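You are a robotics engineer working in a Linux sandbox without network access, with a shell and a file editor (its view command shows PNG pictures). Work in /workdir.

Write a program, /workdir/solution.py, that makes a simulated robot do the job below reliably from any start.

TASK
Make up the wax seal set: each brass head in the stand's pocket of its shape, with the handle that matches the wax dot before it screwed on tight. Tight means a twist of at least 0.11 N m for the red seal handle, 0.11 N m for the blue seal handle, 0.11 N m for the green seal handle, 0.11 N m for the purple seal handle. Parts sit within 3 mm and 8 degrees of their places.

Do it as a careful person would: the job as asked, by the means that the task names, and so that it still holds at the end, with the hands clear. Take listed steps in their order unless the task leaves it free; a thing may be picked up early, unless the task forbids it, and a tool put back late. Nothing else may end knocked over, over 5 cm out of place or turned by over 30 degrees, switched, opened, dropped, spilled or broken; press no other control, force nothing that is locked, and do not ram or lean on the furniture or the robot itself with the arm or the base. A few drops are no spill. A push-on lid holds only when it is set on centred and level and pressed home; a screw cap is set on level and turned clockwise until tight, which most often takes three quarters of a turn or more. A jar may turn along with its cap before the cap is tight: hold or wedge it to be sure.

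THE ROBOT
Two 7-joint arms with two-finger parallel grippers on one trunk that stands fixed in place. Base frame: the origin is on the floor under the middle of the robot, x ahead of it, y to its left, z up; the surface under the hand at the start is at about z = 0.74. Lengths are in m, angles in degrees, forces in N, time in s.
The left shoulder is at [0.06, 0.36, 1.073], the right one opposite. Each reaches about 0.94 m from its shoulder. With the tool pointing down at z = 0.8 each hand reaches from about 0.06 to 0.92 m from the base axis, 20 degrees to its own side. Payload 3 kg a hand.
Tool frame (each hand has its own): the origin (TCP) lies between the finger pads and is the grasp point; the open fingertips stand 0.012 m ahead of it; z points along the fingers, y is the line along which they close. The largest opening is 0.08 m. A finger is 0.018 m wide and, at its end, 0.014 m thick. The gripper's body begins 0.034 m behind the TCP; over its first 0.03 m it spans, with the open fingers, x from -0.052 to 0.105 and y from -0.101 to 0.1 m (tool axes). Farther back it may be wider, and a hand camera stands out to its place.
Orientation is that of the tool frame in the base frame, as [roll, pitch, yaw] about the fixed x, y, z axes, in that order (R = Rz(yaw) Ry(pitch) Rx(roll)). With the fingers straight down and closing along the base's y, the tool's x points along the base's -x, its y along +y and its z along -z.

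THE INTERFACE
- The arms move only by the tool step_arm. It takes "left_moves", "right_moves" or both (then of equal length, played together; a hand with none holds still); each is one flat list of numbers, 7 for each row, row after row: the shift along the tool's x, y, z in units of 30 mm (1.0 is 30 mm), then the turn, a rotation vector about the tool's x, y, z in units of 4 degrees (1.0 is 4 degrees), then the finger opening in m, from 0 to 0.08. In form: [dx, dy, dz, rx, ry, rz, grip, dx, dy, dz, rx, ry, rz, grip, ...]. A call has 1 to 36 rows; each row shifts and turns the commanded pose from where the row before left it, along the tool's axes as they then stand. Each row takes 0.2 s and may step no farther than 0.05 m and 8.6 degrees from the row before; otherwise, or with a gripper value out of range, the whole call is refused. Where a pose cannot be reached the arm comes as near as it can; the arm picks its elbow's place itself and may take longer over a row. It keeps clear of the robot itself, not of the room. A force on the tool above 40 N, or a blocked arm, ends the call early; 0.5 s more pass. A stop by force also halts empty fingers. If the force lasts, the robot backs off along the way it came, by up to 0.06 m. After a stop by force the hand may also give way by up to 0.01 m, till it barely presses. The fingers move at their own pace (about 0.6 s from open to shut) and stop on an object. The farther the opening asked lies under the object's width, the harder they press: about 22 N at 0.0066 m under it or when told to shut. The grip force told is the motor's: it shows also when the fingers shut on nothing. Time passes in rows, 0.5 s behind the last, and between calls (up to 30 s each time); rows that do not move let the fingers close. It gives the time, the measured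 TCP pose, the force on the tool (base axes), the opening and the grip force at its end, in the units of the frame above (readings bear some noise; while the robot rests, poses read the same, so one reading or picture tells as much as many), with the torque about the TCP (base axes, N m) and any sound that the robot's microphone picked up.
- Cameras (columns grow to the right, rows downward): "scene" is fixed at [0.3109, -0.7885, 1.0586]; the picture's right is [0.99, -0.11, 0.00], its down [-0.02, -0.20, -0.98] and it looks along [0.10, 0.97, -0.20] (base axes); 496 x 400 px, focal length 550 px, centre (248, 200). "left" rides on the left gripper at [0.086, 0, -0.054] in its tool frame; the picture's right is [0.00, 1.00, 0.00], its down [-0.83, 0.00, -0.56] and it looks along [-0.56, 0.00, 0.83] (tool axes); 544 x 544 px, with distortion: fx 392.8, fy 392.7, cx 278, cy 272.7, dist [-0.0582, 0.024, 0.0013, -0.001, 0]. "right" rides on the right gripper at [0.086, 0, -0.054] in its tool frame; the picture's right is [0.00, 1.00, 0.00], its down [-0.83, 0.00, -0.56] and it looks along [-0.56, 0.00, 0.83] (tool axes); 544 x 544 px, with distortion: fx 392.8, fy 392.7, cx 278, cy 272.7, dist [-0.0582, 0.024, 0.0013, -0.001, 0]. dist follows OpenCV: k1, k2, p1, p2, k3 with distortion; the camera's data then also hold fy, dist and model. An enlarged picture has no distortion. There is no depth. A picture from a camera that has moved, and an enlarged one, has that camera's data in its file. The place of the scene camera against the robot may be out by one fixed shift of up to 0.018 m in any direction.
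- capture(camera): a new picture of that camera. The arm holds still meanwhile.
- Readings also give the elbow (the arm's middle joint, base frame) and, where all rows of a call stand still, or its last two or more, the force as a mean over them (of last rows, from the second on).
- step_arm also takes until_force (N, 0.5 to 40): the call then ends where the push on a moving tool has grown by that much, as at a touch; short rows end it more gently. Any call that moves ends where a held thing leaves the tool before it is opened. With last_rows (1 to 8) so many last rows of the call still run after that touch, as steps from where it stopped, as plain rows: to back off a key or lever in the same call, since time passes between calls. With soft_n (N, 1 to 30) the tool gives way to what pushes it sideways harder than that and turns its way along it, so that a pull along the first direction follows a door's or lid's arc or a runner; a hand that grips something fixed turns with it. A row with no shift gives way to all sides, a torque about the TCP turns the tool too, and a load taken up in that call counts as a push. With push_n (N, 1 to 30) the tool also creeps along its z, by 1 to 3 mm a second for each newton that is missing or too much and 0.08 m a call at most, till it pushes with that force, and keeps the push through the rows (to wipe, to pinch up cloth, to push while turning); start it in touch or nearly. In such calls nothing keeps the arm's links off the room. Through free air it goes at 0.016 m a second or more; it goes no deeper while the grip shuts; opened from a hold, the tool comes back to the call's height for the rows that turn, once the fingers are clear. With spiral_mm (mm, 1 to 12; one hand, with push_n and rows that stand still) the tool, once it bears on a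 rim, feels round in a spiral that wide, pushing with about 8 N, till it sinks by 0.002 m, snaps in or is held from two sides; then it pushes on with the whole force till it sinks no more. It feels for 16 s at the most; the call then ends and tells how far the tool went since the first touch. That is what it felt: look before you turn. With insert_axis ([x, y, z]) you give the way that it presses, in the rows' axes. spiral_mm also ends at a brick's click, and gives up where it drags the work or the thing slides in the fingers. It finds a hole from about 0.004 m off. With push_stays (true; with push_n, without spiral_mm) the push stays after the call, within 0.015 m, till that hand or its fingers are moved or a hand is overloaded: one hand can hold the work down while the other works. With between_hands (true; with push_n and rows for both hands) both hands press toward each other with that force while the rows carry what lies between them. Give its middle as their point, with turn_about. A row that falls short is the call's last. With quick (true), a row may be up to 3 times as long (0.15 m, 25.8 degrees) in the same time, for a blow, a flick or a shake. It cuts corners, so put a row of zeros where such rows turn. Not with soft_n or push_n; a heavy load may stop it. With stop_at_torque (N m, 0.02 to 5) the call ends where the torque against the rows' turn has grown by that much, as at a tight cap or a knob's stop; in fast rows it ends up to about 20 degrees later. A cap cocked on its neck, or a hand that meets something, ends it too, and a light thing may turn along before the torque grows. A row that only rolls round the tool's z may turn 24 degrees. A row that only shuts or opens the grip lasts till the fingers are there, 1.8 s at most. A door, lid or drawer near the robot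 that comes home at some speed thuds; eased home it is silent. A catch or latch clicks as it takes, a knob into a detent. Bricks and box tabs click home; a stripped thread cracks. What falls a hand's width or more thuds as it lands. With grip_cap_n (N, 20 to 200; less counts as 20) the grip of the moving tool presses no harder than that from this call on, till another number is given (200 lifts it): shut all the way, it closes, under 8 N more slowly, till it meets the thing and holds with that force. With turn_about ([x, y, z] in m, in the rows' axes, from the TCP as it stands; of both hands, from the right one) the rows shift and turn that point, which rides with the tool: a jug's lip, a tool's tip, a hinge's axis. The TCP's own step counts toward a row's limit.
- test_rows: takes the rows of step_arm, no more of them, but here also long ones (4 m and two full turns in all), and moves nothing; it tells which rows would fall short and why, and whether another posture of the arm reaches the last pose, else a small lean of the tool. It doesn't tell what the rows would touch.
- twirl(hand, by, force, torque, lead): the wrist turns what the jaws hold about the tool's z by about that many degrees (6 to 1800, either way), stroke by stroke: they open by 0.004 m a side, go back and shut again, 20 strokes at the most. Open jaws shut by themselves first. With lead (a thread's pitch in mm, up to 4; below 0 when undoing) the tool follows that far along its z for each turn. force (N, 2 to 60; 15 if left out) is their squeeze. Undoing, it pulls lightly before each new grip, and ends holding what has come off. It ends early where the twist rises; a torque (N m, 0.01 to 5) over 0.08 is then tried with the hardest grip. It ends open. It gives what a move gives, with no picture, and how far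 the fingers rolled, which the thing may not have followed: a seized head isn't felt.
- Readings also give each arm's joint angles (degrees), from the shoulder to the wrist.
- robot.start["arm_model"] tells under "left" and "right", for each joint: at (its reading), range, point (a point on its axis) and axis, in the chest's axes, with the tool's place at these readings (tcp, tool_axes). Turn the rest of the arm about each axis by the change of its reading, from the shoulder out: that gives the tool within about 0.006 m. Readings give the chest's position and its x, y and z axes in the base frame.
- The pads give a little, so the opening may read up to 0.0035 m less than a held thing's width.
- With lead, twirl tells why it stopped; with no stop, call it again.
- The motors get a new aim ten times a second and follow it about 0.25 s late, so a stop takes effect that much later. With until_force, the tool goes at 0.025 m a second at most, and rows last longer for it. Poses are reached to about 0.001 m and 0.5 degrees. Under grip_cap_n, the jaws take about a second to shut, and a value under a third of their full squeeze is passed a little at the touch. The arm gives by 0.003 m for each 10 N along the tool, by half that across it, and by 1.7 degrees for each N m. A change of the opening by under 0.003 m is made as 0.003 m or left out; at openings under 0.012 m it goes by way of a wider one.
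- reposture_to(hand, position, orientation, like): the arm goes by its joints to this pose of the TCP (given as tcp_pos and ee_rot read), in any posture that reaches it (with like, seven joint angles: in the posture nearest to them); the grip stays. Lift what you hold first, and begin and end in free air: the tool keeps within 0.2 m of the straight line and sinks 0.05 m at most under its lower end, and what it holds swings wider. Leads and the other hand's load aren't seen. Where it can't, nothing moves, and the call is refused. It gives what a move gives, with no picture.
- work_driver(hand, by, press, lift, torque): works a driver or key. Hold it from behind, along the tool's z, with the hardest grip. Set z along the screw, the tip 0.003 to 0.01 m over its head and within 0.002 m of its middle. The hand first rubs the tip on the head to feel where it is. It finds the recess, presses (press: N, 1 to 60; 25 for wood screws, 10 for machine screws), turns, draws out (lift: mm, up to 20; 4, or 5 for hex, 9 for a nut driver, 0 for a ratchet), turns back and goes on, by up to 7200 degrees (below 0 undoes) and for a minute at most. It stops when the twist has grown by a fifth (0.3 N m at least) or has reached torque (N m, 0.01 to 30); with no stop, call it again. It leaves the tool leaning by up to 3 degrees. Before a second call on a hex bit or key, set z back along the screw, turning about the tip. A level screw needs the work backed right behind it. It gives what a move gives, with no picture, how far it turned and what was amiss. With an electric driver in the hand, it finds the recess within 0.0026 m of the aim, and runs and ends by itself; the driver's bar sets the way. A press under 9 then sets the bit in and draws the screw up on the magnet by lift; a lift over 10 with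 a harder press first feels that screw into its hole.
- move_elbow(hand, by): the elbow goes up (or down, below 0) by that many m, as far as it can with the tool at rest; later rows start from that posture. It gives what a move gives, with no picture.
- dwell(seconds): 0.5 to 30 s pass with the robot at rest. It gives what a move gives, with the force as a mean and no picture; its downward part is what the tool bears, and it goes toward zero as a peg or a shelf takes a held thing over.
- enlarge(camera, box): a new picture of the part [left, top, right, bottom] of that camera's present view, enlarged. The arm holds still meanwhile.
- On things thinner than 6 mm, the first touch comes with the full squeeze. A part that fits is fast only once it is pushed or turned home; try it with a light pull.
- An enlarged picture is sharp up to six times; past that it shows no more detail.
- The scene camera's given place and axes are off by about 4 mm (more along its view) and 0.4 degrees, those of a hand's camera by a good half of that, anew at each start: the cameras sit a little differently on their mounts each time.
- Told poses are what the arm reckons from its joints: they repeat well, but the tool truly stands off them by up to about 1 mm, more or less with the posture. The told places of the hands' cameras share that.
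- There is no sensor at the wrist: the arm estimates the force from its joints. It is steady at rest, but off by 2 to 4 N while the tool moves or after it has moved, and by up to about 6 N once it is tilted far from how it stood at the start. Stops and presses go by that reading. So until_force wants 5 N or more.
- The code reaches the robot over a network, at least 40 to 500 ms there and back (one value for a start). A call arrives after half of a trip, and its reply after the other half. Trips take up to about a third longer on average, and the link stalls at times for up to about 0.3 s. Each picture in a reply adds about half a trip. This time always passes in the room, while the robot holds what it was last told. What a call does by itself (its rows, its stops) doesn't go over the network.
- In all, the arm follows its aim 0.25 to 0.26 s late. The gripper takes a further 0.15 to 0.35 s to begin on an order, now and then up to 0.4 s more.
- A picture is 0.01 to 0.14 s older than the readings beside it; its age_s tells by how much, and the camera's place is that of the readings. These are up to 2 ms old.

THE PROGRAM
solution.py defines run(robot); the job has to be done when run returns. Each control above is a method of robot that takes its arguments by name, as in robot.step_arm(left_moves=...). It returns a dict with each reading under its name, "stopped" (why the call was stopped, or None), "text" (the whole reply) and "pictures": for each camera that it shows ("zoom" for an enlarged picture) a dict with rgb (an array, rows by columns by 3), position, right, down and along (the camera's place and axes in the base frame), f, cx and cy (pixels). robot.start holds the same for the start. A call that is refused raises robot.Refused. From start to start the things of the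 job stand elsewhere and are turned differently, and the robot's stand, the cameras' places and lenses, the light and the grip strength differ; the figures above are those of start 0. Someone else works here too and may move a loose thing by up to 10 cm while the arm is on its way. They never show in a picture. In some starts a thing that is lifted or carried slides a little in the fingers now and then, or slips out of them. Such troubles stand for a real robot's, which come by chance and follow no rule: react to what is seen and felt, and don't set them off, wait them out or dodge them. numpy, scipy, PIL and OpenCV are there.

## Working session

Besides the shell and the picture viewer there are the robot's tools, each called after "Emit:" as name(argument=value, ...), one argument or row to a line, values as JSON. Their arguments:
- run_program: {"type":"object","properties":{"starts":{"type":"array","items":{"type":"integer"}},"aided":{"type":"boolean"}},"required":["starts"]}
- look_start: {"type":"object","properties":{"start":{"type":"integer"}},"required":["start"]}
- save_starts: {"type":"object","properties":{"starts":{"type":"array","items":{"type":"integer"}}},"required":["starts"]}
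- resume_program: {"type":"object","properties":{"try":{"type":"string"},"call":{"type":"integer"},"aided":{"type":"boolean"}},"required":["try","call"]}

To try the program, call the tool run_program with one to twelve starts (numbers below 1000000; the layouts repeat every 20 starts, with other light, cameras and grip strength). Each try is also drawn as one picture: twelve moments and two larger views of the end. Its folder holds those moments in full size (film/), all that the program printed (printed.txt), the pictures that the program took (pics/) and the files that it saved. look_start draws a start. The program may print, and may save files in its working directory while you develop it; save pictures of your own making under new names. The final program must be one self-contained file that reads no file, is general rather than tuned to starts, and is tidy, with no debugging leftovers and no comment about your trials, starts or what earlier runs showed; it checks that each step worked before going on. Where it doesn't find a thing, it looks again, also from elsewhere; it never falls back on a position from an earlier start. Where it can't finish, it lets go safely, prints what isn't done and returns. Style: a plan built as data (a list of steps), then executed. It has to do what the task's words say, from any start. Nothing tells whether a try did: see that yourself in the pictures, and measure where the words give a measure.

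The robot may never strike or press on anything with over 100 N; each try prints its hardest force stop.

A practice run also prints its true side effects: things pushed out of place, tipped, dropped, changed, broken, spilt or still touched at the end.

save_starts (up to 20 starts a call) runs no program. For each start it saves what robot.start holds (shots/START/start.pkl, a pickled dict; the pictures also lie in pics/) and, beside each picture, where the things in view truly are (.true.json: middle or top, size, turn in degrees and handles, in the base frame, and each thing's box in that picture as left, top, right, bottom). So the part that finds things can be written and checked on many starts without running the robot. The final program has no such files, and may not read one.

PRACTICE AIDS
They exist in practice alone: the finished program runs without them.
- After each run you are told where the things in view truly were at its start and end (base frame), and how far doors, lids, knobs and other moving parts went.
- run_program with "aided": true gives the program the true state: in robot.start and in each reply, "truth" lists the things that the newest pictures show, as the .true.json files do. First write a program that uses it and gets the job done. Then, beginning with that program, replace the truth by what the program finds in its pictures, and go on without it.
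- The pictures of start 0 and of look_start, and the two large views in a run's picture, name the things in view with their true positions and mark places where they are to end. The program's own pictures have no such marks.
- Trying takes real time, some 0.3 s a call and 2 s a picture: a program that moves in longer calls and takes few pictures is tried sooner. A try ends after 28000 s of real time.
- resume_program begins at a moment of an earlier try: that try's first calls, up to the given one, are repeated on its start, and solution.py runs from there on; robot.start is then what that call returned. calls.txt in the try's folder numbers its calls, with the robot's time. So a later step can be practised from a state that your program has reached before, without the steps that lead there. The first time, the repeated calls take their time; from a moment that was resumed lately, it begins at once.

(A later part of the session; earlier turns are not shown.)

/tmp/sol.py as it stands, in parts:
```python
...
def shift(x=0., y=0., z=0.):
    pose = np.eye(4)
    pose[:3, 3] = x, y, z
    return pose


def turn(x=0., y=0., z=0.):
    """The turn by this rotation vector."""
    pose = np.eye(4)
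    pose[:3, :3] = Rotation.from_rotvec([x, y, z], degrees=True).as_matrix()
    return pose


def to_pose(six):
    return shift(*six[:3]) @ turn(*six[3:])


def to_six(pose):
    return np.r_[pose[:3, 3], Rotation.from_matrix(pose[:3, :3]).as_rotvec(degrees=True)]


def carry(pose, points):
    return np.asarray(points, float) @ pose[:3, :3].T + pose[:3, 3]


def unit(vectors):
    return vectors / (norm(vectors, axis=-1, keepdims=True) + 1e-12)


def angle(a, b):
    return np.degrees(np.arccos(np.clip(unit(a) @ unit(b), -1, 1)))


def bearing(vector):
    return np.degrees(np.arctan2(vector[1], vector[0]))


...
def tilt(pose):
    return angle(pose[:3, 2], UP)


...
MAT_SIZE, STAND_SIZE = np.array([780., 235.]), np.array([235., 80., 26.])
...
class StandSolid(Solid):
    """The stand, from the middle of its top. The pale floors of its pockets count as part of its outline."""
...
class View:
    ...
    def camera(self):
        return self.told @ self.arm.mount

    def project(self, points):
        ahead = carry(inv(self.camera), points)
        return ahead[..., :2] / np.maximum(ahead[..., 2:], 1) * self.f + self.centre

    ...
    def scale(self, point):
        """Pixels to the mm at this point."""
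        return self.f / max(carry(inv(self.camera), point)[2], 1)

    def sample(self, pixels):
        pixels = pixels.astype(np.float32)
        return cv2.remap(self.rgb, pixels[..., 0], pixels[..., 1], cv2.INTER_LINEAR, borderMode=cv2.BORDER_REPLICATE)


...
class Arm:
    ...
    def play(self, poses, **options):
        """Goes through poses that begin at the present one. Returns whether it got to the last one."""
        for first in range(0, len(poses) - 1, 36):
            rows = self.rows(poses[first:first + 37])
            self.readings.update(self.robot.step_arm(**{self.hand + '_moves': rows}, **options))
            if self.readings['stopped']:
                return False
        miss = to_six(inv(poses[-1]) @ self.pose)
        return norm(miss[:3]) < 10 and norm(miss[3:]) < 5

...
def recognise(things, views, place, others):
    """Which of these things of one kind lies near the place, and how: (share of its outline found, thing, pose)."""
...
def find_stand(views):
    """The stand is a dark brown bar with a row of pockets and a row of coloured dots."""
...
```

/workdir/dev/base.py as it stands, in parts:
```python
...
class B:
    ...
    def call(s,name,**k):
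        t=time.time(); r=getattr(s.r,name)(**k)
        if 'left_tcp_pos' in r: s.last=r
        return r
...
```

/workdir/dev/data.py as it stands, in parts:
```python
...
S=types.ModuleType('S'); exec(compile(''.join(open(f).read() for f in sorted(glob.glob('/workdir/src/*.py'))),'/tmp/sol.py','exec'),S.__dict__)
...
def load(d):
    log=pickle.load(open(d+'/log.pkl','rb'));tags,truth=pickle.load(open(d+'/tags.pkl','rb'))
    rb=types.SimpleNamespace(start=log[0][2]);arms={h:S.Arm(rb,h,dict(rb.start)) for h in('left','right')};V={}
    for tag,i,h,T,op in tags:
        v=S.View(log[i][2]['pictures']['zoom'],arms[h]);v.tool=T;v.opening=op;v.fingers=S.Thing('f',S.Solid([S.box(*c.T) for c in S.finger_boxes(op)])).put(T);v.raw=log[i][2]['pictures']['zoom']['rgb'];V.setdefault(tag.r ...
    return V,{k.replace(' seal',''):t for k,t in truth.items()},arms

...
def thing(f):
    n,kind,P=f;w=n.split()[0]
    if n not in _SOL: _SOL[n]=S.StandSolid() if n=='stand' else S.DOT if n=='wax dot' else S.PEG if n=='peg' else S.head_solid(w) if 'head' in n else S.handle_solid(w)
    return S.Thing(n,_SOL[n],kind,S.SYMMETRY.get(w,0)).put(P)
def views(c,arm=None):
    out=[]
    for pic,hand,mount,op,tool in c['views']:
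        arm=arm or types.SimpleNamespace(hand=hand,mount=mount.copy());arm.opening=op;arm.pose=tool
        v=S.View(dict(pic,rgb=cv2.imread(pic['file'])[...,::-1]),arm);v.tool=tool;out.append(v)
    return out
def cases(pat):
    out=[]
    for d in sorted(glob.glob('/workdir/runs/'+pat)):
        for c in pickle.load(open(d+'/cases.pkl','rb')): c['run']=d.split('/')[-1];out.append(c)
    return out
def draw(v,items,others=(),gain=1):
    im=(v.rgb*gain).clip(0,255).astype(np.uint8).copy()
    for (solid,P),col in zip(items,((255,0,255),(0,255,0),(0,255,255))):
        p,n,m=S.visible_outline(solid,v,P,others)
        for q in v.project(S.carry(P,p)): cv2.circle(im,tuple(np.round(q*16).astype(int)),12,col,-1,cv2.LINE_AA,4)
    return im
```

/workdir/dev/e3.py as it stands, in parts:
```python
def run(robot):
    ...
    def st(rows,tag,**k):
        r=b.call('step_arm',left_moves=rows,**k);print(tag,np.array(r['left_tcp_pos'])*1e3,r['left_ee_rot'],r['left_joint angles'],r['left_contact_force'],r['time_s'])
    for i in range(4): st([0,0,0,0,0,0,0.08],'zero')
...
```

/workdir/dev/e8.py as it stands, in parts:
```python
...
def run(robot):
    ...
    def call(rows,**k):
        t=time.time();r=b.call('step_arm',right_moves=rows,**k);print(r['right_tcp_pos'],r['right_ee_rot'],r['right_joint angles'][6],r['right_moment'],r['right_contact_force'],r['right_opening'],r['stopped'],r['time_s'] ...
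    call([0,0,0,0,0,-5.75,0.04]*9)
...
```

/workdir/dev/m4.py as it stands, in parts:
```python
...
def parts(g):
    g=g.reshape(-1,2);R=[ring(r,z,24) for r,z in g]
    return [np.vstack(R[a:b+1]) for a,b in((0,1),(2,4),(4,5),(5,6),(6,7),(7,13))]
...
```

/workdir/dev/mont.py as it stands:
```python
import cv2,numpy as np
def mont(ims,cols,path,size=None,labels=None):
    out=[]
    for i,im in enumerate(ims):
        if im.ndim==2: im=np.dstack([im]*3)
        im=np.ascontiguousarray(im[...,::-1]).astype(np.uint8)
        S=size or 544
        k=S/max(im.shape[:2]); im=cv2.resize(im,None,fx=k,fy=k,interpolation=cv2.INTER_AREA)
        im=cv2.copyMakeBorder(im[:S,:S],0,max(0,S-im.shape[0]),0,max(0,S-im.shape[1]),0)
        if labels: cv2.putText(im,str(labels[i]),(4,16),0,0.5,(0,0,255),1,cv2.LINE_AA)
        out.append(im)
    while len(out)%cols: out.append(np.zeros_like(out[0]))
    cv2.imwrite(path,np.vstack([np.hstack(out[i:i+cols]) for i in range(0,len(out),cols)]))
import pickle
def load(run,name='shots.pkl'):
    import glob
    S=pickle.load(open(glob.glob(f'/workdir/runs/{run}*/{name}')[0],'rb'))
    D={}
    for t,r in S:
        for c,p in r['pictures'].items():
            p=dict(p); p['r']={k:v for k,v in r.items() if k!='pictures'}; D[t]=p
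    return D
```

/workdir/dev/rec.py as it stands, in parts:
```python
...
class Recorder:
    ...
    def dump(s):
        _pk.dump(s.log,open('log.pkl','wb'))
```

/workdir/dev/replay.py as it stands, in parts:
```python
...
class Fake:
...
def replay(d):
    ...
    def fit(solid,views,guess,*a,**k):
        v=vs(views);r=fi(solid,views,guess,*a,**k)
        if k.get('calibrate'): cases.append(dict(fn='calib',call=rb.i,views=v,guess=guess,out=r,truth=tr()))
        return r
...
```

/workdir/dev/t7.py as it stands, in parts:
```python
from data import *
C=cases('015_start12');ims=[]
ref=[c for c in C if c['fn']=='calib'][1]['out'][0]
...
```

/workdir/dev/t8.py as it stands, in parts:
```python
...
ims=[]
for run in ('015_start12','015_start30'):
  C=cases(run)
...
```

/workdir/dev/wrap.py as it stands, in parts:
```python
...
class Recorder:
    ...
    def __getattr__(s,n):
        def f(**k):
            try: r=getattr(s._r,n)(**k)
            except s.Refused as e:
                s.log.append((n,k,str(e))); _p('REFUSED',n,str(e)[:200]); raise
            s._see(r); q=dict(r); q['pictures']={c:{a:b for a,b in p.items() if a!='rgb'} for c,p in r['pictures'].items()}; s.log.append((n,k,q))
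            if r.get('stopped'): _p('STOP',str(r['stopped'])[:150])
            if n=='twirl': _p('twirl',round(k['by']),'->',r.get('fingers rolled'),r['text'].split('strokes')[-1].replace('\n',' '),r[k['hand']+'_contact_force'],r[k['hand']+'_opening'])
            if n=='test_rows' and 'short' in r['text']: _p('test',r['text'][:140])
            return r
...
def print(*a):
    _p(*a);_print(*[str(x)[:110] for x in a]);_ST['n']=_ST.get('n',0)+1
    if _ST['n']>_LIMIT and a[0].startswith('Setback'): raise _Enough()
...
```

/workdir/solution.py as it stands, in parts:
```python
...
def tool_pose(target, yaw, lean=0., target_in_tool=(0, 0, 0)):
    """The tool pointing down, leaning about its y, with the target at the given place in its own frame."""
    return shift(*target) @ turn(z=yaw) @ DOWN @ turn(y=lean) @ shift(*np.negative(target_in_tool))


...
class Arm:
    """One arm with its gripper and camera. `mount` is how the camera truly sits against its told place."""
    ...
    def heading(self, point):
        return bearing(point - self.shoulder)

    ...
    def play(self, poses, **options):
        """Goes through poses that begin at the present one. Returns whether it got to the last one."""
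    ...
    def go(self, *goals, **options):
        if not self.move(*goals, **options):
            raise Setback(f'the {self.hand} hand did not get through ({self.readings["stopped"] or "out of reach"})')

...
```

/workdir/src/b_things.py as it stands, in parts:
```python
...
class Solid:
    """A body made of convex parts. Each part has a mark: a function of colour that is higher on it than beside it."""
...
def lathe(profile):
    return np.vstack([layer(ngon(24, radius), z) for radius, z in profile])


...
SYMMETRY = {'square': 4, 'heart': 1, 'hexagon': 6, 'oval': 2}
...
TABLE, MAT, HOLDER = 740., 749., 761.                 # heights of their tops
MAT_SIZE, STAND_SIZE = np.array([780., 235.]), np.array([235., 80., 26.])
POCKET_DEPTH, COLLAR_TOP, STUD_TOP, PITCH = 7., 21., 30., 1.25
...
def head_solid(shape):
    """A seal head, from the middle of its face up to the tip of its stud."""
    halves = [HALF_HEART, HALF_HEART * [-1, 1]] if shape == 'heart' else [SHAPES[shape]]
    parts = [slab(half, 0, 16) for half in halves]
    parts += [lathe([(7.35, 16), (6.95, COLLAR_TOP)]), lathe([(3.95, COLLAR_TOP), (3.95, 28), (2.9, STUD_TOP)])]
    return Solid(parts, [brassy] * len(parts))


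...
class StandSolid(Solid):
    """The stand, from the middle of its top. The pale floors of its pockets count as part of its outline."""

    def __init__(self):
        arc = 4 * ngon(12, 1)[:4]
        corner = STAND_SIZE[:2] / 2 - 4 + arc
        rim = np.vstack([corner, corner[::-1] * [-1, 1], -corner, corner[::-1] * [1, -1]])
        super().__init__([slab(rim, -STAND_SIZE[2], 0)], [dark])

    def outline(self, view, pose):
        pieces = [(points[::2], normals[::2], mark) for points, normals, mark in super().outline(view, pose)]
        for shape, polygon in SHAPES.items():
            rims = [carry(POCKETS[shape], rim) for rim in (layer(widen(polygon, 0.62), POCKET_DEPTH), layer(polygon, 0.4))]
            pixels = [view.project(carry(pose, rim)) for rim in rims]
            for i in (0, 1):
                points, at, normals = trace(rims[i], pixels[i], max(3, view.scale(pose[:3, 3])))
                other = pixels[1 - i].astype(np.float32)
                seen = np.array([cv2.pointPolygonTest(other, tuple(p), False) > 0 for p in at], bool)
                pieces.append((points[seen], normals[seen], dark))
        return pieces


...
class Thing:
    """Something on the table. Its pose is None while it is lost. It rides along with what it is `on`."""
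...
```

View /workdir/v/a.png

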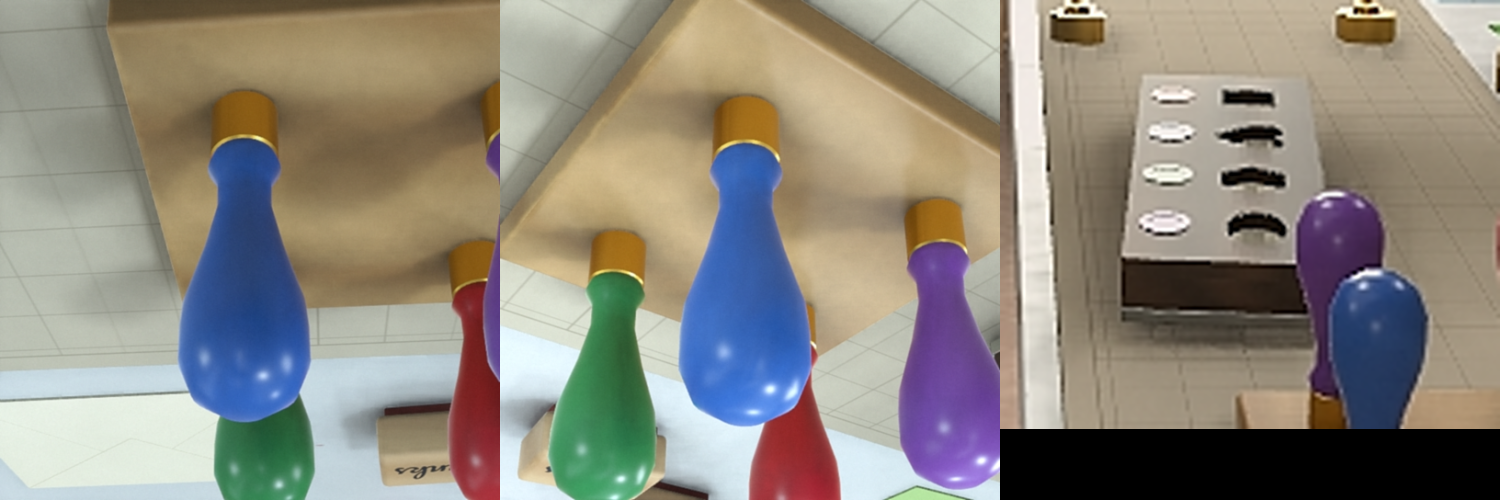

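```bash
cd /workdir/dev && cat > t10.py <<'E'
from data import *
def pose(r,h):
    P=S.shift(*np.array(r[h+'_tcp_pos'])*1e3);P[:3,:3]=S.Rotation.from_euler('xyz',r[h+'_ee_rot'],degrees=True).as_matrix();return P
def show(run,a,b):
    log=pickle.load(open(f'/workdir/runs/{run}/log.pkl','rb'));prev=None
    for i,(n,k,r) in enumerate(log):
        if isinstance(r,str) or 'left_tcp_pos' not in r: continue
        if a<=i<=b and n=='step_arm':
            h='left' if 'left_moves' in k else 'right';rows=np.reshape(k[h+'_moves'],(-1,7));C=np.eye(4)
            for w in rows: C=C@S.to_pose(w[:6]*[30,30,30,4,4,4])
            P0,P1=pose(prev,h),pose(r,h);az=S.bearing(P0[:3,3]-[60,360 if h=='left' else -360,0]);R=S.turn(z=-az)[:3,:3]@P0[:3,:3]
            c,m=S.to_six(C),S.to_six(S.inv(P0)@P1)
            print(i,len(rows),'cmd',R@c[:3],R@c[3:],'meas',R@m[:3],R@m[3:],'dq',np.subtract(r[h+'_joint angles'],prev[h+'_joint angles']).round(1),'F',r[h+'_contact_force'],'%.1f'%(r['time_s']-prev['time_s']))
        prev=r
show('015_start30',110,117);print();show('015_start30',155,161);print();show('015_start30',168,175);print();show('015_start30',238,245);print();show('015_start12',186,192)
E
python3 t10.py | sed 's/  */ /g'
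```

```text
110 3 cmd [ 0.95 1.7 -14.73] [0.02 0.68 0.32] meas [ 1.01 3.06 -15.3 ] [0.04 1.08 0.5 ] dq [-1.3 -2.1 0.9 -1.6 0.5 0.6 0.4] F [0.8, -1.1, 1.6] 2.3
111 2 cmd [-0.02 -1.31 -9.43] [-0.02 -0.4 -0.18] meas [-0.18 -2.34 -9.3 ] [-0.21 -0.61 -0. ] dq [-0.1 -0.6 0.7 0.2 1.1 -1.4 -0.6] F [0.1, -1.4, 0.7] 1.1
112 2 cmd [ 0.2 1.05 -5.63] [ 0.19 0.21 -0.18] meas [ 0.76 1.52 -5.1 ] [ 0.28 0.42 -0.6 ] dq [-0.5 -0.8 0.3 -0.7 -0.1 0.3 -0.3] F [-0.3, -1.7, 0.9] 1.0
113 1 cmd [-0.56 -0.47 -0.53] [-0.09 -0.21 0.42] meas [-1.25 -1.01 -0.3 ] [-0.28 -0.42 0.6 ] dq [ 0.3 0.3 0. 0.7 0.6 -0.7 0.1] F [0.1, -1.6, 0.6] 0.9
114 1 cmd [ 0.68 0.54 -0.23] [ 0.19 0.21 -0.18] meas [ 0.69 1.1 -1. ] [ 0.75 0.27 -0.1 ] dq [ 0.1 -0.5 -0.3 -0.4 -0.5 0.2 0.5] F [0.7, -1.3, 0.3] 0.9
115 1 cmd [-0. -0.56 0.77] [-0.57 -0.06 -0.08] meas [ 0.51 -1.23 1.3 ] [-0.75 -0.27 0.1 ] dq [-0.2 0.3 0.3 0.1 0.5 0. -0.4] F [0.0, -0.7, -0.6] 0.9
116 1 cmd [-0.51 0.67 -0.53] [ 0.19 0.21 -0.18] meas [-0.36 1.71 -0.8 ] [ 0.28 0.42 -0.5 ] dq [-0.1 -0.2 -0.1 -0.3 -0.4 0.4 -0.3] F [0.2, -2.1, 0.5] 0.8
117 5 cmd [-0.1 -0.99 -9.43] [-0.09 -0.21 0.32] meas [ 0.18 -1.47 -8.9 ] [ 0.07 -0.19 0.5 ] dq [-1. -0.1 1.7 0. -0.6 -1.5 0.8] F [2.4, -1.7, 1.1] 1.7

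155 6 cmd [ 1.26 0.55 -28.19] [-1.57 1.29 -1.69] meas [ 1.01 -0.11 -27.8 ] [-1.56 1.46 -2.1 ] dq [-3.7 -3. 3.5 -2.2 2.6 0.6 -4. ] F [1.2, 0.1, 1.5] 1.9
156 3 cmd [ 0. 0.26 -14.39] [-0. -0.16 0.42] meas [ 0.16 0.42 -14.4 ] [ 0. -0. 0.5] dq [-0.9 -1.8 1.3 -0.7 1.7 -0.8 -0.4] F [0.5, -1.0, 1.2] 1.3
157 2 cmd [-0.3 -0.39 -7.98] [-0. -0.16 -0.08] meas [-0.11 0.09 -8.4 ] [-0. -0. -0.] dq [-0.6 -0.9 0.8 -0.3 0.8 -0.6 -0.5] F [0.7, -1.3, 1.0] 1.1
158 1 cmd [-0.19 -0.48 0.42] [-0. -0.16 -0.08] meas [-0.41 -1.04 0.5 ] [-0.13 -0.75 0. ] dq [ 0.1 0.3 0.2 0.5 0.7 -0.9 -0.6] F [0.9, -1.4, 0.7] 0.8
159 1 cmd [ 0.21 0.56 -0.08] [ 0.13 0.59 -0.09] meas [ 0.74 0.67 -0.5 ] [ 0.13 0.75 -0. ] dq [ 0. -0.4 -0.3 -0.6 -0.7 1. 0.6] F [0.8, -1.4, 0.7] 0.9
160 1 cmd [-0.53 -0.11 0.42] [-0. -0.16 -0.08] meas [-0.54 -0.65 1.3 ] [-0. -0. -0.] dq [ 0.2 0.3 -0.1 0.2 0. -0.1 0. ] F [0.4, -0.9, 0.8] 0.9
161 1 cmd [ 0.01 0.55 -0.88] [-0. -0.16 -0.08] meas [-0.07 1.8 -1.1 ] [-0. 0. -0.5] dq [-0.3 -0.2 0.2 -0.1 0. 0. -0.6] F [0.5, -0.9, 0.4] 0.9

168 4 cmd [ 1.03 -0.63 -15.77] [-0.4 2.23 -2.48] meas [ 1.3 -0.35 -15.1 ] [-0.33 2.07 -2.2 ] dq [-2. -2.1 1.6 -2.1 -0.1 1.8 -1.8] F [1.0, -1.0, 0.9] 2.5
169 3 cmd [ -0.01 -0.15 -10.66] [-0.07 0.16 -0.28] meas [ -0.14 0.27 -10.5 ] [-0.01 0.1 -0.5 ] dq [-0.8 -1. 0.9 -0.4 0.9 -0.6 -1. ] F [0.1, -0.7, 0.7] 1.3
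170 2 cmd [ 0.27 -0.34 -5.66] [-0.06 0.06 0.22] meas [-0.27 -0.14 -6.2 ] [-0.24 0.27 0.4 ] dq [-0.5 -0.7 0.6 -0.4 0.6 0. 0. ] F [0.1, -0.9, 0.6] 1.0
171 1 cmd [ 0.54 -0.21 0.54] [ 0.18 -0.21 -0.18] meas [ 0.85 -0.58 0.9 ] [-0. -0. 0.] dq [ 0.1 0. -0.1 -0.1 -0.1 0.1 0.1] F [0.1, -1.2, 0.2] 0.9
172 1 cmd [-0.32 0.37 -0.36] [ 0.18 -0.21 -0.18] meas [-1.03 0.49 -0.4 ] [ 0.45 -0.34 -0.5 ] dq [ 0.3 0. -0.1 0.4 0. -0.7 -0.4] F [0.4, -1.4, -0.4] 0.9
173 1 cmd [ 0.71 -0.12 0.04] [-0.27 0.13 0.32] meas [ 1.12 -0.44 -0.1 ] [-0. 0. 0.5] dq [ 0. -0.2 0. -0.2 0.1 0.2 0.6] F [0.1, -0.8, -0.2] 0.9
174 1 cmd [-0.41 0.32 0.14] [-0.27 0.13 -0.18] meas [ 0.09 -0.18 0.8 ] [-0.45 0.34 0. ] dq [-0.3 0.2 0.1 -0.2 -0.1 0.5 -0.2] F [0.8, -0.6, -0.7] 0.8
175 6 cmd [ -0.24 0.63 -10.36] [ 0.18 -0.21 -0.18] meas [-0.18 1.03 -7.8 ] [ 0. 0. -0.5] dq [-0.5 -0.9 0.6 -0.3 0.8 -0.5 -1. ] F [0.8, -2.2, 0.4] 2.3

238 2 cmd [-0.07 -0.25 -8.14] [ 1.58 0.3 -0.29] meas [ 0. -0.45 -8.3 ] [ 1.55 0.44 -0.36] dq [ 0.4 -1.5 0. -0.5 -0.5 -0.4 0.7] F [2.5, -1.1, 2.0] 2.1
239 2 cmd [ 0.08 0.27 -9.84] [ 0.03 -0.15 0.06] meas [ 0.05 -0.09 -9.4 ] [-0.02 0.1 -0. ] dq [-1.3 -0.3 1.7 -0.2 -0.2 -1.2 0.1] F [2.1, -1.1, 1.2] 1.0
240 2 cmd [ 0.12 0.41 -5.94] [ 0.04 -0.25 0.06] meas [ 0.44 1.34 -6.3 ] [ 0.02 -0.1 0. ] dq [-0.5 -0.7 0.6 -0.3 0.6 -0.4 -0.4] F [1.1, -1.8, 0.6] 1.1
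241 1 cmd [-0.32 -0.94 0.36] [ 0.03 -0.15 0.06] meas [-0.85 -1.43 0.8 ] [ 0.11 -0.69 -0. ] dq [ 0.5 0.3 -0.1 0.7 0.4 -1. -0.2] F [1.7, -1.5, 0.7] 0.9
242 1 cmd [ 0.52 0.5 -0.44] [-0.08 0.54 0.06] meas [ 0.22 0.45 -0.5 ] [-0.12 0.79 0.1 ] dq [-0.4 -0.3 0. -0.5 -0.4 1. 0.3] F [1.3, -1.7, 0.2] 0.9
243 1 cmd [0.3 0.05 0.06] [ 0.05 -0.25 -0.04] meas [ 0.53 1.17 -0.2 ] [-0. 0. -0.1] dq [-0.1 0. 0. -0.2 0. 0.1 -0.1] F [1.3, -1.3, 0.1] 0.8
244 1 cmd [-0.23 -1.12 0.26] [ 0.04 -0.25 0.06] meas [ 0.28 -2.55 0.8 ] [ 0.12 -0.79 0.1 ] dq [ 0.5 0.2 0. 0.6 0.4 -1. -0.1] F [2.7, -0.7, -0.1] 0.9
245 6 cmd [ -0.36 1.51 -10.24] [-0.08 0.54 -0.04] meas [-0.23 0.67 -3.1 ] [ 0. -0. 0.] dq [-0.2 -0.3 0.2 -0.1 0.3 -0.1 -0.1] F [3.0, -0.5, 0.0] 1.3

186 6 cmd [ 0.14 -0.2 -28.06] [0.05 0.12 0.82] meas [ -0.1 -0.03 -28.5 ] [0.14 0.01 0.9 ] dq [-17.9 -5.3 21. -2.6 14.3 -1.9 -9.7] F [0.5, 0.3, -0.4] 1.9
187 3 cmd [ 0.23 -0.17 -13.56] [-0.09 0.11 -0.08] meas [ -0.38 0.2 -13.8 ] [-0.24 0.48 0.1 ] dq [-4.9 -3. 5.8 -1.7 5.9 0.2 -4.4] F [0.3, -0.9, 0.1] 1.3
188 2 cmd [ 0.6 -0.37 -7.76] [ 0.15 -0.37 -0.18] meas [ 1.17 -0.05 -8. ] [ 0.24 -0.48 -0. ] dq [-2.7 -1.7 3.5 -1. 4.3 -0.9 -3.3] F [0.7, 0.0, 1.0] 1.1
189 1 cmd [-0.57 -0.32 0.24] [-0.09 0.11 -0.18] meas [-0.37 -1.16 0.8 ] [-0.14 -0.01 -0.6 ] dq [ 0.4 0.3 -0.3 0.3 -0.5 -0.1 0. ] F [0.3, -0.1, 0.3] 1.0
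190 1 cmd [-0.2 0.84 -0.56] [0.05 0.12 0.42] meas [-0.27 1.17 -1.2 ] [0.14 0.01 0.6 ] dq [-0.4 -0.4 0.4 -0.2 0.7 0.1 -0.1] F [1.4, -0.5, 1.1] 0.9
191 1 cmd [-0. -0. -0.] [-0. 0. 0.] meas [ 0.03 -0.1 0.6 ] [-0. 0. 0.] dq [ 0.2 0.2 -0.2 0.1 -0.2 0. 0.1] F [0.9, -0.3, 2.7] 1.2
192 5 cmd [-0. -0. 14.] [ 0. -0. -0.] meas [-0.45 -0.24 13.6 ] [-0.07 0.07 0. ] dq [ 4.6 2.7 -5.6 1.6 -5.9 0.5 4.6] F [0.2, -0.3, -0.5] 1.8
```

```bash
cd /workdir && cat > dev/servo.py <<'E'
import pickle
def run(robot):
    rd=dict(robot.start);arms={h:Arm(robot,h,rd) for h in('left','right')};out=[]
    rng=np.random.default_rng(int(abs(rd['left_tcp_pos'][0])*1e4))
    for h in ('left','right'):
        a=arms[h];o=arms['right' if h=='left' else 'left'];o.go(o.rest)
        for n in range(4):
            P=np.array([rng.uniform(450,700),-a.side*rng.uniform(-40,250),900]);yaw=a.heading(P)+45*a.side+rng.uniform(-100,100)
            for gain in (0,.35,.7,1):
                G=tool_pose(P,yaw);a.go(shift(*rng.uniform(-30,30,2),60)@G);a.go(shift(z=30)@G,step=8)
                seq=[]
                for k,z in enumerate([22,18,15,12.5,10.5,9,7.5,6,4.5,3,1.5,0]):
                    e=(G[:3,3]-a.pose[:3,3]);g=1 if k==0 else gain
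                    d=np.r_[g*e[:2],e[2]+z]
                    a.play([a.pose,shift(*d)@a.pose],until_force=9)
                    seq.append(np.r_[d,a.pose[:3,3]-G[:3,3]-[0,0,z],to_six(inv(G)@a.pose)[3:]])
                out.append((h,P,a.heading(P),gain,np.array(seq)))
    pickle.dump(out,open('servo.pkl','wb'));print(rd['time_s'])
E
cat src/[a-c]*.py dev/servo.py > solution.py
```

```text
(no output)
```

Emit:
run_program(
  starts=[12,1],
  aided=true,
)

```text
start 12: the program ran to its end; ended at 480 s after 450 calls; force stops 0; side effects: none; picture: runs/016_start12/film.png
truly, at the start (base frame, m): wax seal stand middle [0.48, 0.048, 0.762], turned -86.0 degrees; square seal head middle [0.576, 0.143, 0.764], turned 127.0 degrees; heart seal head middle [0.429, 0.202, 0.764], turned -174.0 degrees; hexagon seal head middle [0.587, 0.085, 0.764], turned -175.0 degrees; oval seal head middle [0.533, 0.385, 0.764], turned 8.0 degrees; red seal handle middle [0.547, -0.15, 0.8], turned -176.0 degrees; blue seal handle middle [0.487, -0.219, 0.8], turned -176.0 degrees; green seal handle middle [0.551, -0.214, 0.8], turned -176.0 degrees; purple seal handle middle [0.483, -0.155, 0.8], turned -176.0 degrees; handle peg holder middle [0.517, -0.185, 0.76], turned -86.0 degrees; rubber stamp middle [0.71, -0.129, 0.753], turned -80.0 degrees; envelope middle [0.739, -0.277, 0.741], turned -85.0 degrees; card scrap middle [0.673, 0.31, 0.741], turned -167.0 degrees; rubber stamp middle [0.765, -0.055, 0.753], turned -86.0 degrees; beige project mat middle [0.5, 0.05, 0.744], turned -86.0 degrees; card blank middle [0.693, 0.471, 0.741], turned -88.0 degrees
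truly, at the end (base frame, m): wax seal stand middle [0.48, 0.048, 0.762], turned -86.0 degrees; square seal head middle [0.576, 0.143, 0.764], turned 127.0 degrees; heart seal head middle [0.429, 0.202, 0.764], turned -174.0 degrees; hexagon seal head middle [0.587, 0.085, 0.764], turned -175.0 degrees; oval seal head middle [0.533, 0.385, 0.764], turned 8.0 degrees; red seal handle middle [0.547, -0.15, 0.8], turned -176.0 degrees; blue seal handle middle [0.487, -0.219, 0.8], turned -176.0 degrees; green seal handle middle [0.551, -0.214, 0.8], turned -176.0 degrees; purple seal handle middle [0.483, -0.155, 0.8], turned -176.0 degrees; rubber stamp middle [0.71, -0.129, 0.753], turned -80.0 degrees; rubber stamp middle [0.765, -0.055, 0.753], turned -86.0 degrees; handle peg holder middle [0.517, -0.185, 0.76], turned -86.0 degrees; envelope middle [0.739, -0.277, 0.741], turned -85.0 degrees; beige project mat middle [0.5, 0.05, 0.744], turned -86.0 degrees; card blank middle [0.725, 0.113, 0.741], turned -83.0 degrees; open ink pad middle [0.888, -0.098, 0.747], turned -87.0 degrees
479.8

start 1: the program ran to its end; ended at 408 s after 450 calls; force stops 0; side effects: none; picture: runs/016_start1/film.png
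truly, at the start (base frame, m): wax seal stand middle [0.606, -0.034, 0.762], turned 6.0 degrees; square seal head middle [0.463, 0.199, 0.764], turned 38.0 degrees; heart seal head middle [0.41, 0.086, 0.764], turned 144.0 degrees; hexagon seal head middle [0.622, 0.069, 0.764], turned 150.0 degrees; oval seal head middle [0.65, 0.161, 0.76], turned 3.0 degrees; red seal handle middle [0.515, -0.229, 0.8], turned 174.0 degrees; blue seal handle middle [0.445, -0.286, 0.8], turned 174.0 degrees; green seal handle middle [0.509, -0.292, 0.8], turned 174.0 degrees; purple seal handle middle [0.451, -0.222, 0.8], turned 174.0 degrees; handle peg holder middle [0.48, -0.257, 0.76], turned -96.0 degrees; card scrap middle [0.709, 0.218, 0.741], turned -176.0 degrees; rubber stamp middle [0.676, -0.221, 0.753], turned -89.0 degrees; beige project mat middle [0.503, -0.023, 0.744], turned -96.0 degrees; card blank middle [0.73, 0.015, 0.741], turned -92.0 degrees; ink cube middle [0.821, 0.227, 0.755], turned -106.0 degrees; envelope middle [0.682, -0.373, 0.741], turned -94.0 degrees
truly, at the end (base frame, m): wax seal stand middle [0.606, -0.034, 0.762], turned 6.0 degrees; square seal head middle [0.463, 0.199, 0.764], turned 38.0 degrees; heart seal head middle [0.41, 0.086, 0.764], turned 144.0 degrees; hexagon seal head middle [0.622, 0.069, 0.764], turned 150.0 degrees; oval seal head middle [0.65, 0.161, 0.76], turned 3.0 degrees; red seal handle middle [0.515, -0.229, 0.8], turned 174.0 degrees; blue seal handle middle [0.445, -0.286, 0.8], turned 174.0 degrees; green seal handle middle [0.509, -0.292, 0.8], turned 174.0 degrees; purple seal handle middle [0.451, -0.222, 0.8], turned 174.0 degrees; beige project mat middle [0.503, -0.023, 0.744], turned -96.0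 degrees; handle peg holder middle [0.48, -0.257, 0.76], turned -96.0 degrees; rubber stamp middle [0.676, -0.221, 0.753], turned -89.0 degrees; rubber stamp middle [0.743, -0.157, 0.753], turned -96.0 degrees; card blank middle [0.73, 0.015, 0.741], turned -92.0 degrees; open ink pad middle [0.857, -0.219, 0.747], turned -96.0 degrees
truly, parts that move: stamp platform lid turns from 0 (shut) to 168 (open) degrees: -0.8 at the start, -0.8 to -0.8 on the way, -0.8 at the end
408.1
```

```bash
cd /workdir/dev && cat > t11.py <<'E'
from data import *
O=[o for d in glob.glob('/workdir/runs/016*') for o in pickle.load(open(d+'/servo.pkl','rb'))]
for g in (0,.35,.7,1):
    E=np.array([s[:,3:6]@S.turn(z=az)[:3,:3] for h,P,az,gain,s in O if gain==g])
    print(g,'rms by step',np.sqrt((E[...,:2]**2).sum(2).mean(0)),'rad/tan/z last6',np.sqrt((E[:,-6:]**2).mean((0,1))),'P(<.3)',(S.norm(E[:,-6:,:2],axis=2)<.3).mean().round(2))
    D=np.diff(E,axis=1)[:,-6:];print('   step-to-step',np.sqrt((D**2).mean((0,1))),'rot',np.sqrt((np.array([s[-1,6:] for h,P,az,gain,s in O if gain==g])**2).mean(0)))
for h,P,az,gain,s in O[4:6]+O[20:22]:
    print(gain,(s[:,3:6]@S.turn(z=az)[:3,:3])[:,:2].T.round(1))
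E
python3 t11.py
```

```text
0 rms by step [0.55 0.45 0.48 0.51 0.46 0.48 0.47 0.5  0.42 0.51 0.5  0.46] rad/tan/z last6 [0.31 0.37 0.43] P(<.3) 0.39
   step-to-step [0.18 0.23 0.78] rot [0.18 0.22 0.17]
0.35 rms by step [0.64 0.44 0.36 0.38 0.37 0.44 0.35 0.51 0.38 0.34 0.26 0.34] rad/tan/z last6 [0.3  0.22 0.4 ] P(<.3) 0.59
   step-to-step [0.41 0.34 0.71] rot [0.17 0.15 0.18]
0.7 rms by step [0.38 0.53 0.52 0.39 0.46 0.41 0.43 0.43 0.56 0.6  0.47 0.57] rad/tan/z last6 [0.39 0.33 0.45] P(<.3) 0.44
   step-to-step [0.61 0.56 0.8 ] rot [0.17 0.18 0.14]
1 rms by step [0.58 0.52 0.61 0.67 0.48 0.56 0.65 0.62 0.56 0.55 0.62 0.46] rad/tan/z last6 [0.41 0.41 0.39] P(<.3) 0.3
   step-to-step [0.67 0.75 0.71] rot [0.21 0.19 0.16]
0 [[ 0.4  0.3 -0.1  0.3  0.5  0.4  0.5  0.5  0.6  0.4  0.3  0.5]
 [-0.4 -0.1 -0.3 -0.4 -0.2 -0.4 -0.4 -0.4 -0.5 -0.4 -0.3 -0.5]]
0.35 [[ 0.3 -0.3 -0.1 -0.   0.4  0.4 -0.2 -0.   0.  -0.1 -0.2  0.7]
 [-1.3  0.1  0.2  0.1 -0.2 -0.2 -0.1 -0.1  0.  -0.2 -0.   0.4]]
0 [[-0.6 -0.5 -0.5 -0.6 -0.5 -0.4 -0.3 -0.2 -0.3 -0.3 -0.3 -0.3]
 [-0.1 -0.1  0.  -0.  -0.1  0.2  0.3  0.1 -0.1 -0.1 -0.1 -0. ]]
0.35 [[ 0.2 -0.3 -0.  -0.1 -0.   0.4  0.3  0.2  0.3 -0.5 -0.1 -0.1]
 [-0.3 -0.2 -0.2 -0.3 -0.2 -0.4 -0.2 -0.3  0.8  0.  -0.  -0. ]]
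```

```bash
cd /workdir/dev
cat > t12.py <<'E'
from data import *
C=cases('015*')
for depth in (18,19,20,21,26):
    S.STAND_SIZE[2]=depth;sol=S.StandSolid();ref={};o=[];hov=[]
    for c in C:
        key=c['run'],c['views'][0][1]
        if c['fn']=='calib':
            V=views(c);P,s=S.fit(sol,V,c['guess'],(6,6,.7,4,4,4),slide=12,calibrate=True);ref[key]=P,V[0].arm;o.append('%.3f z%.1f t%.2f'%(s,P[2,3],S.tilt(P)))
        if c['fn']=='follow' and c['thing'][0]=='stand' and len(hov)<16 and c['call']<170:
            P,arm=ref[key];V=views(c,arm);O=[thing(x) for x in c['others']]
            Q,s=S.fit(sol,V,P,(3,3,3,3,3,3),O,slide=4);hov.append(np.r_[s,S.to_six(S.inv(P)@Q)])
    hov=np.array(hov);print(depth,o,'\n    hover loose: share %.3f'%hov[:,0].mean(),'mean',hov[:,1:].mean(0),'rms',np.sqrt((hov[:,1:]**2).mean(0)))
E
OMP_NUM_THREADS=1 python3 t12.py
```

```text
18 ['0.977 z774.3 t0.28', '0.976 z775.1 t0.30', '0.949 z774.4 t0.11', '0.913 z774.7 t0.34'] 
    hover loose: share 0.989 mean [-0.1   0.16  0.32  0.32  0.19  0.05] rms [0.2  0.61 0.67 0.4  0.22 0.12]
19 ['0.976 z774.4 t0.20', '0.976 z775.1 t0.32', '0.948 z774.4 t0.06', '0.913 z774.7 t0.26'] 
    hover loose: share 0.992 mean [-0.12  0.17  0.22  0.31  0.11  0.03] rms [0.21 0.48 0.52 0.4  0.14 0.07]
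20 ['0.978 z774.5 t0.10', '0.973 z775.2 t0.38', '0.953 z774.5 t0.08', '0.918 z774.8 t0.17'] 
    hover loose: share 0.988 mean [-0.16  0.14  0.12  0.33  0.01  0.  ] rms [0.3  0.42 0.44 0.46 0.08 0.06]
21 ['0.977 z774.6 t0.10', '0.968 z775.3 t0.44', '0.957 z774.5 t0.17', '0.917 z774.8 t0.08'] 
    hover loose: share 0.975 mean [-0.2   0.1  -0.01  0.38 -0.11 -0.02] rms [0.4  0.56 0.56 0.61 0.15 0.09]
26 ['0.924 z774.5 t0.08', '0.927 z775.3 t0.50', '0.912 z774.5 t0.10', '0.870 z774.9 t0.08'] 
    hover loose: share 0.877 mean [-0.03  0.11 -1.2   0.32 -0.11  0.01] rms [0.68 1.53 2.27 1.51 0.38 0.27]
```

```bash
cd /workdir/dev && cat > t13.py <<'E'
from data import *
C=cases('015*');ims=[]
for c in C:
    if c['fn']=='follow' and c['thing'][0]!='stand' and (c['run'][-2:],c['call']) in (('12',65),('12',102),('12',158),('30',153),('30',83),('30',167)):
        t=thing(c['thing']);O=[thing(o) for o in c['others']];v=views(c)[-1]
        im=draw(v,[(t.solid,c['out'][0]),(t.solid,t.pose)],O,1.3);m=v.project(t.middle).astype(int);r=int(28*v.scale(t.middle));m=np.clip(m,r,544-r)
        ims.append(cv2.resize(im[max(m[1]-r,0):m[1]+r,max(m[0]-r,0):m[0]+r],(520,520),interpolation=cv2.INTER_CUBIC))
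mont(ims,3,'../v/a.png',520)
E
python3 t13.py
```

```text
(no output)
```

View /workdir/v/a.png

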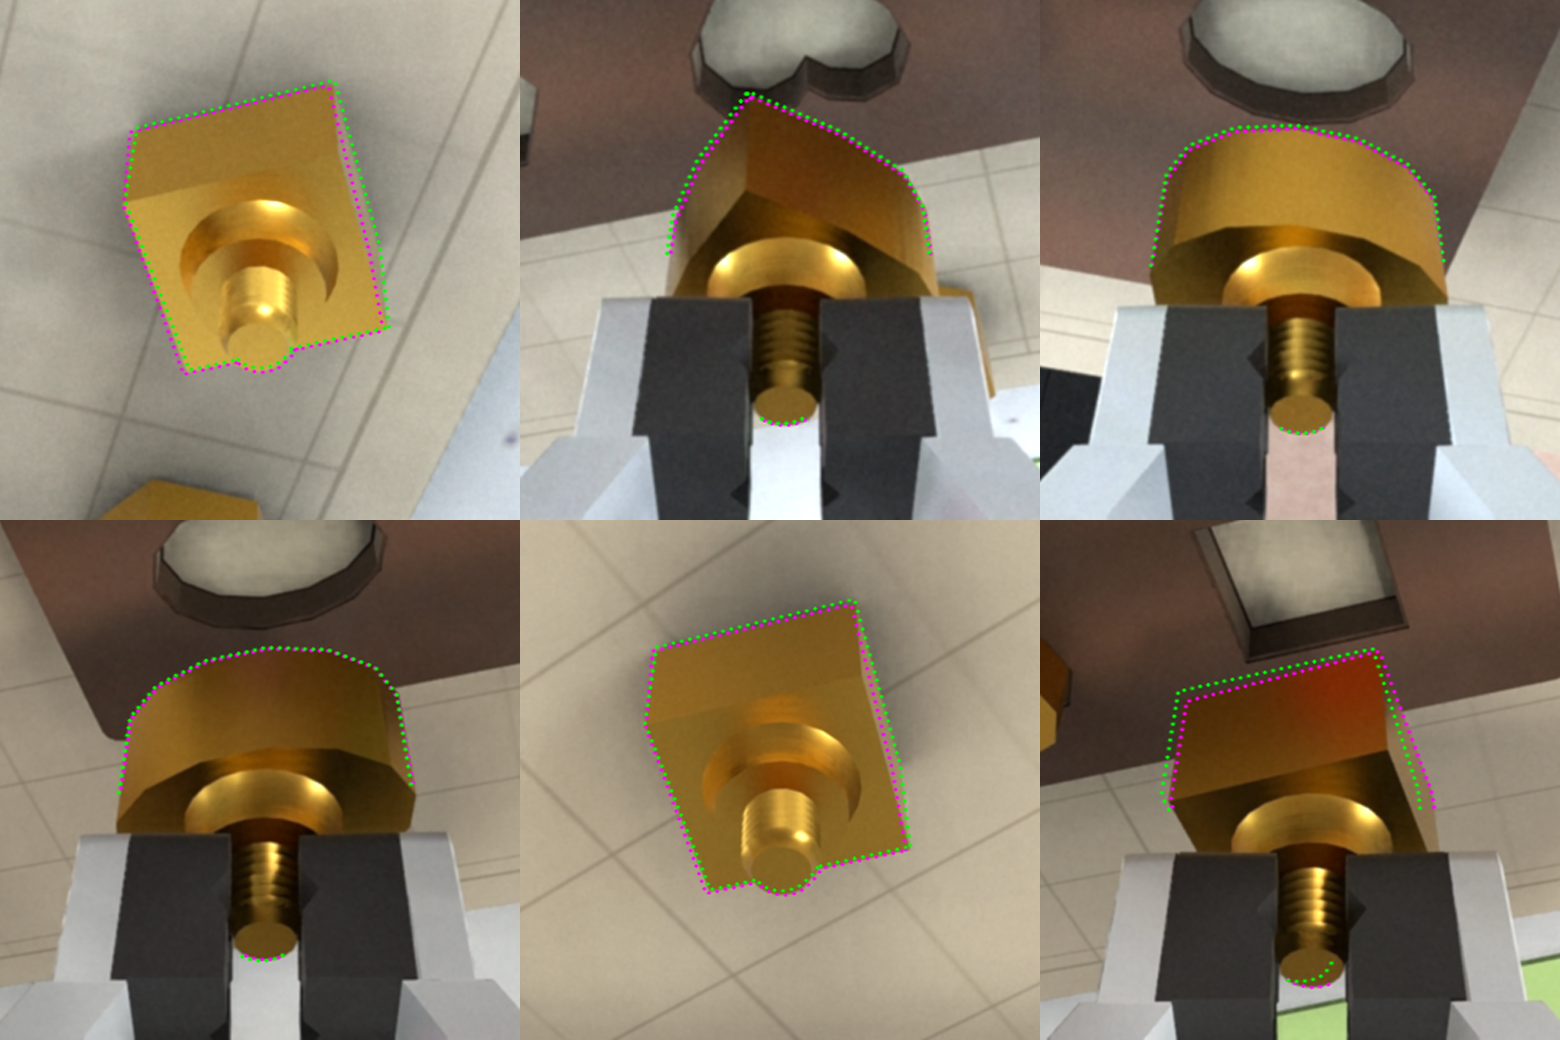

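```bash
cd /workdir/dev && sed -i 's/STAND_SIZE = np.array(\[780., 235.\]), np.array(\[235., 80., 26.\])/STAND_SIZE = np.array([780., 235.]), np.array([235., 80., 26.])/; s/super().__init__(\[slab(rim, -STAND_SIZE\[2\], 0)\], \[dark\])/super().__init__([slab(rim, -19.5, 0)], [dark])/; s/"""The stand, from the middle of its top. The pale/"""The wood of the stand, from the middle of its top. The pale/' ../src/b_things.py && cat > t14.py <<'E'
from data import *
V,T,A=load('/workdir/runs/011_start0');P=S.find_stand(V['survey'])
for h,a in A.items(): S.fit(S.StandSolid(),[v for v in V['stand'] if v.arm is a],P,(6,6,.7,4,4,4),slide=12,calibrate=True)
ims=[]
for k in ('square','hexagon'):
    t=S.Thing(k,S.head_solid(k),'brass',S.SYMMETRY[k]);vs=V[k+' head'];s,_,p=S.recognise([t],vs,np.array(T[k+' head']['centre'])*1e3,[])
    for v in vs:
        e=S.carry(S.inv(p),v.camera[:3,3]);side=S.unit(np.cross(e,[0,0,1]));print(k,s,S.angle(e,S.UP))
        r,z=np.meshgrid(np.arange(-10,10,.05),np.arange(34,12,-.05));pts=r[...,None]*side+z[...,None]*S.UP
        im=v.sample(v.project(S.carry(p,pts))).clip(0,255).astype(np.uint8)
        for rr,zz in ((7.35,16),(6.95,21),(3.95,21),(3.95,28),(2.9,30),(0,30)):
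            for sg in(-1,1): cv2.circle(im,(int((sg*rr+10)/.05),int((34-zz)/.05)),2,(255,0,255),-1)
        ims.append(im)
mont(ims,4,'../v/a.png',440)
C=cases('015*');ref={}
for c in C:
    if c['fn']=='calib': V=views(c);S.fit(S.StandSolid(),V,c['guess'],(6,6,.7,4,4,4),slide=12,calibrate=True);ref[c['run'],c['views'][0][1]]=V[0].arm
for tip in ((2.9,30),(2.9,29.5),(3.3,29.5),(3.3,29),(2.9,29)):
    o=[]
    for i,c in enumerate(C):
        if c['fn']=='follow' and len(c['args'])==3 and C[i-1]['thing'][0]==c['thing'][0]:
            t=thing(c['thing']);sol=S.Solid(t.solid.parts[:-1]+[S.lathe([(3.95,21),(3.95,28),tip])],t.solid.marks)
            Q,s=S.fit(sol,views(c,ref[c['run'],c['views'][0][1]]),c['out'][0],(2,1,6,1,8,8),[],0,c['args'][2])
            F=c['args'][2];L=S.inv(F)@Q;o.append(np.r_[s,L[:3,3],np.degrees(L[:2,2]),c['truth'][c['thing'][0]]['tilt'],180-S.tilt(F)])
    o=np.array(o);print(tip,'share',o[:,0].mean().round(3),'lean x',o[:,4].round(1),'z',o[:,3].round(1))
print(o[:,6],o[:,7])
E
OMP_NUM_THREADS=1 python3 t14.py
```

```text
square 0.8468468468468469 110.95986961540605
square 0.8468468468468469 100.83506752543211
hexagon 0.9198113207547169 97.86700963048074
hexagon 0.9198113207547169 113.15563213920386
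(2.9, 30) share 0.901 lean x [1.5 2.  0.6 2.5 1.5 1.6 1.3 1.4 2.8 2.3] z [34.8 34.  38.8 33.8 38.3 33.4 33.6 34.  33.4 33.7]
(2.9, 29.5) share 0.954 lean x [ 1.3  0.8 -0.5  1.   0.3 -0.1 -0.9  0.4 -0.1  0.7] z [33.5 33.6 38.4 33.7 38.1 33.3 33.2 33.5 33.3 32.9]
(3.3, 29.5) share 0.911 lean x [ 4.6  1.5  0.3  2.1  1.1  0.9 -0.2  1.   2.2  2.3] z [32.8 33.9 38.7 33.8 38.2 33.4 33.5 33.8 33.3 33.2]
(3.3, 29) share 0.958 lean x [ 0.3  0.5 -0.9  0.5 -0.3 -0.8 -1.1  0.  -0.4  0.1] z [33.5 33.4 38.2 33.7 38.  33.2 32.8 33.3 32.8 32.7]
(2.9, 29) share 0.96 lean x [-0.8 -0.3 -1.7 -0.7 -1.4 -2.  -1.5 -0.7 -1.3 -0.9] z [33.3 33.2 37.9 33.6 38.  33.2 32.4 33.1 32.6 32.5]
[0. 1. 0. 2. 2. 1. 1. 1. 2. 2.] [0.4  1.13 0.4  1.84 3.11 0.2  0.89 0.71 1.87 1.51]
```

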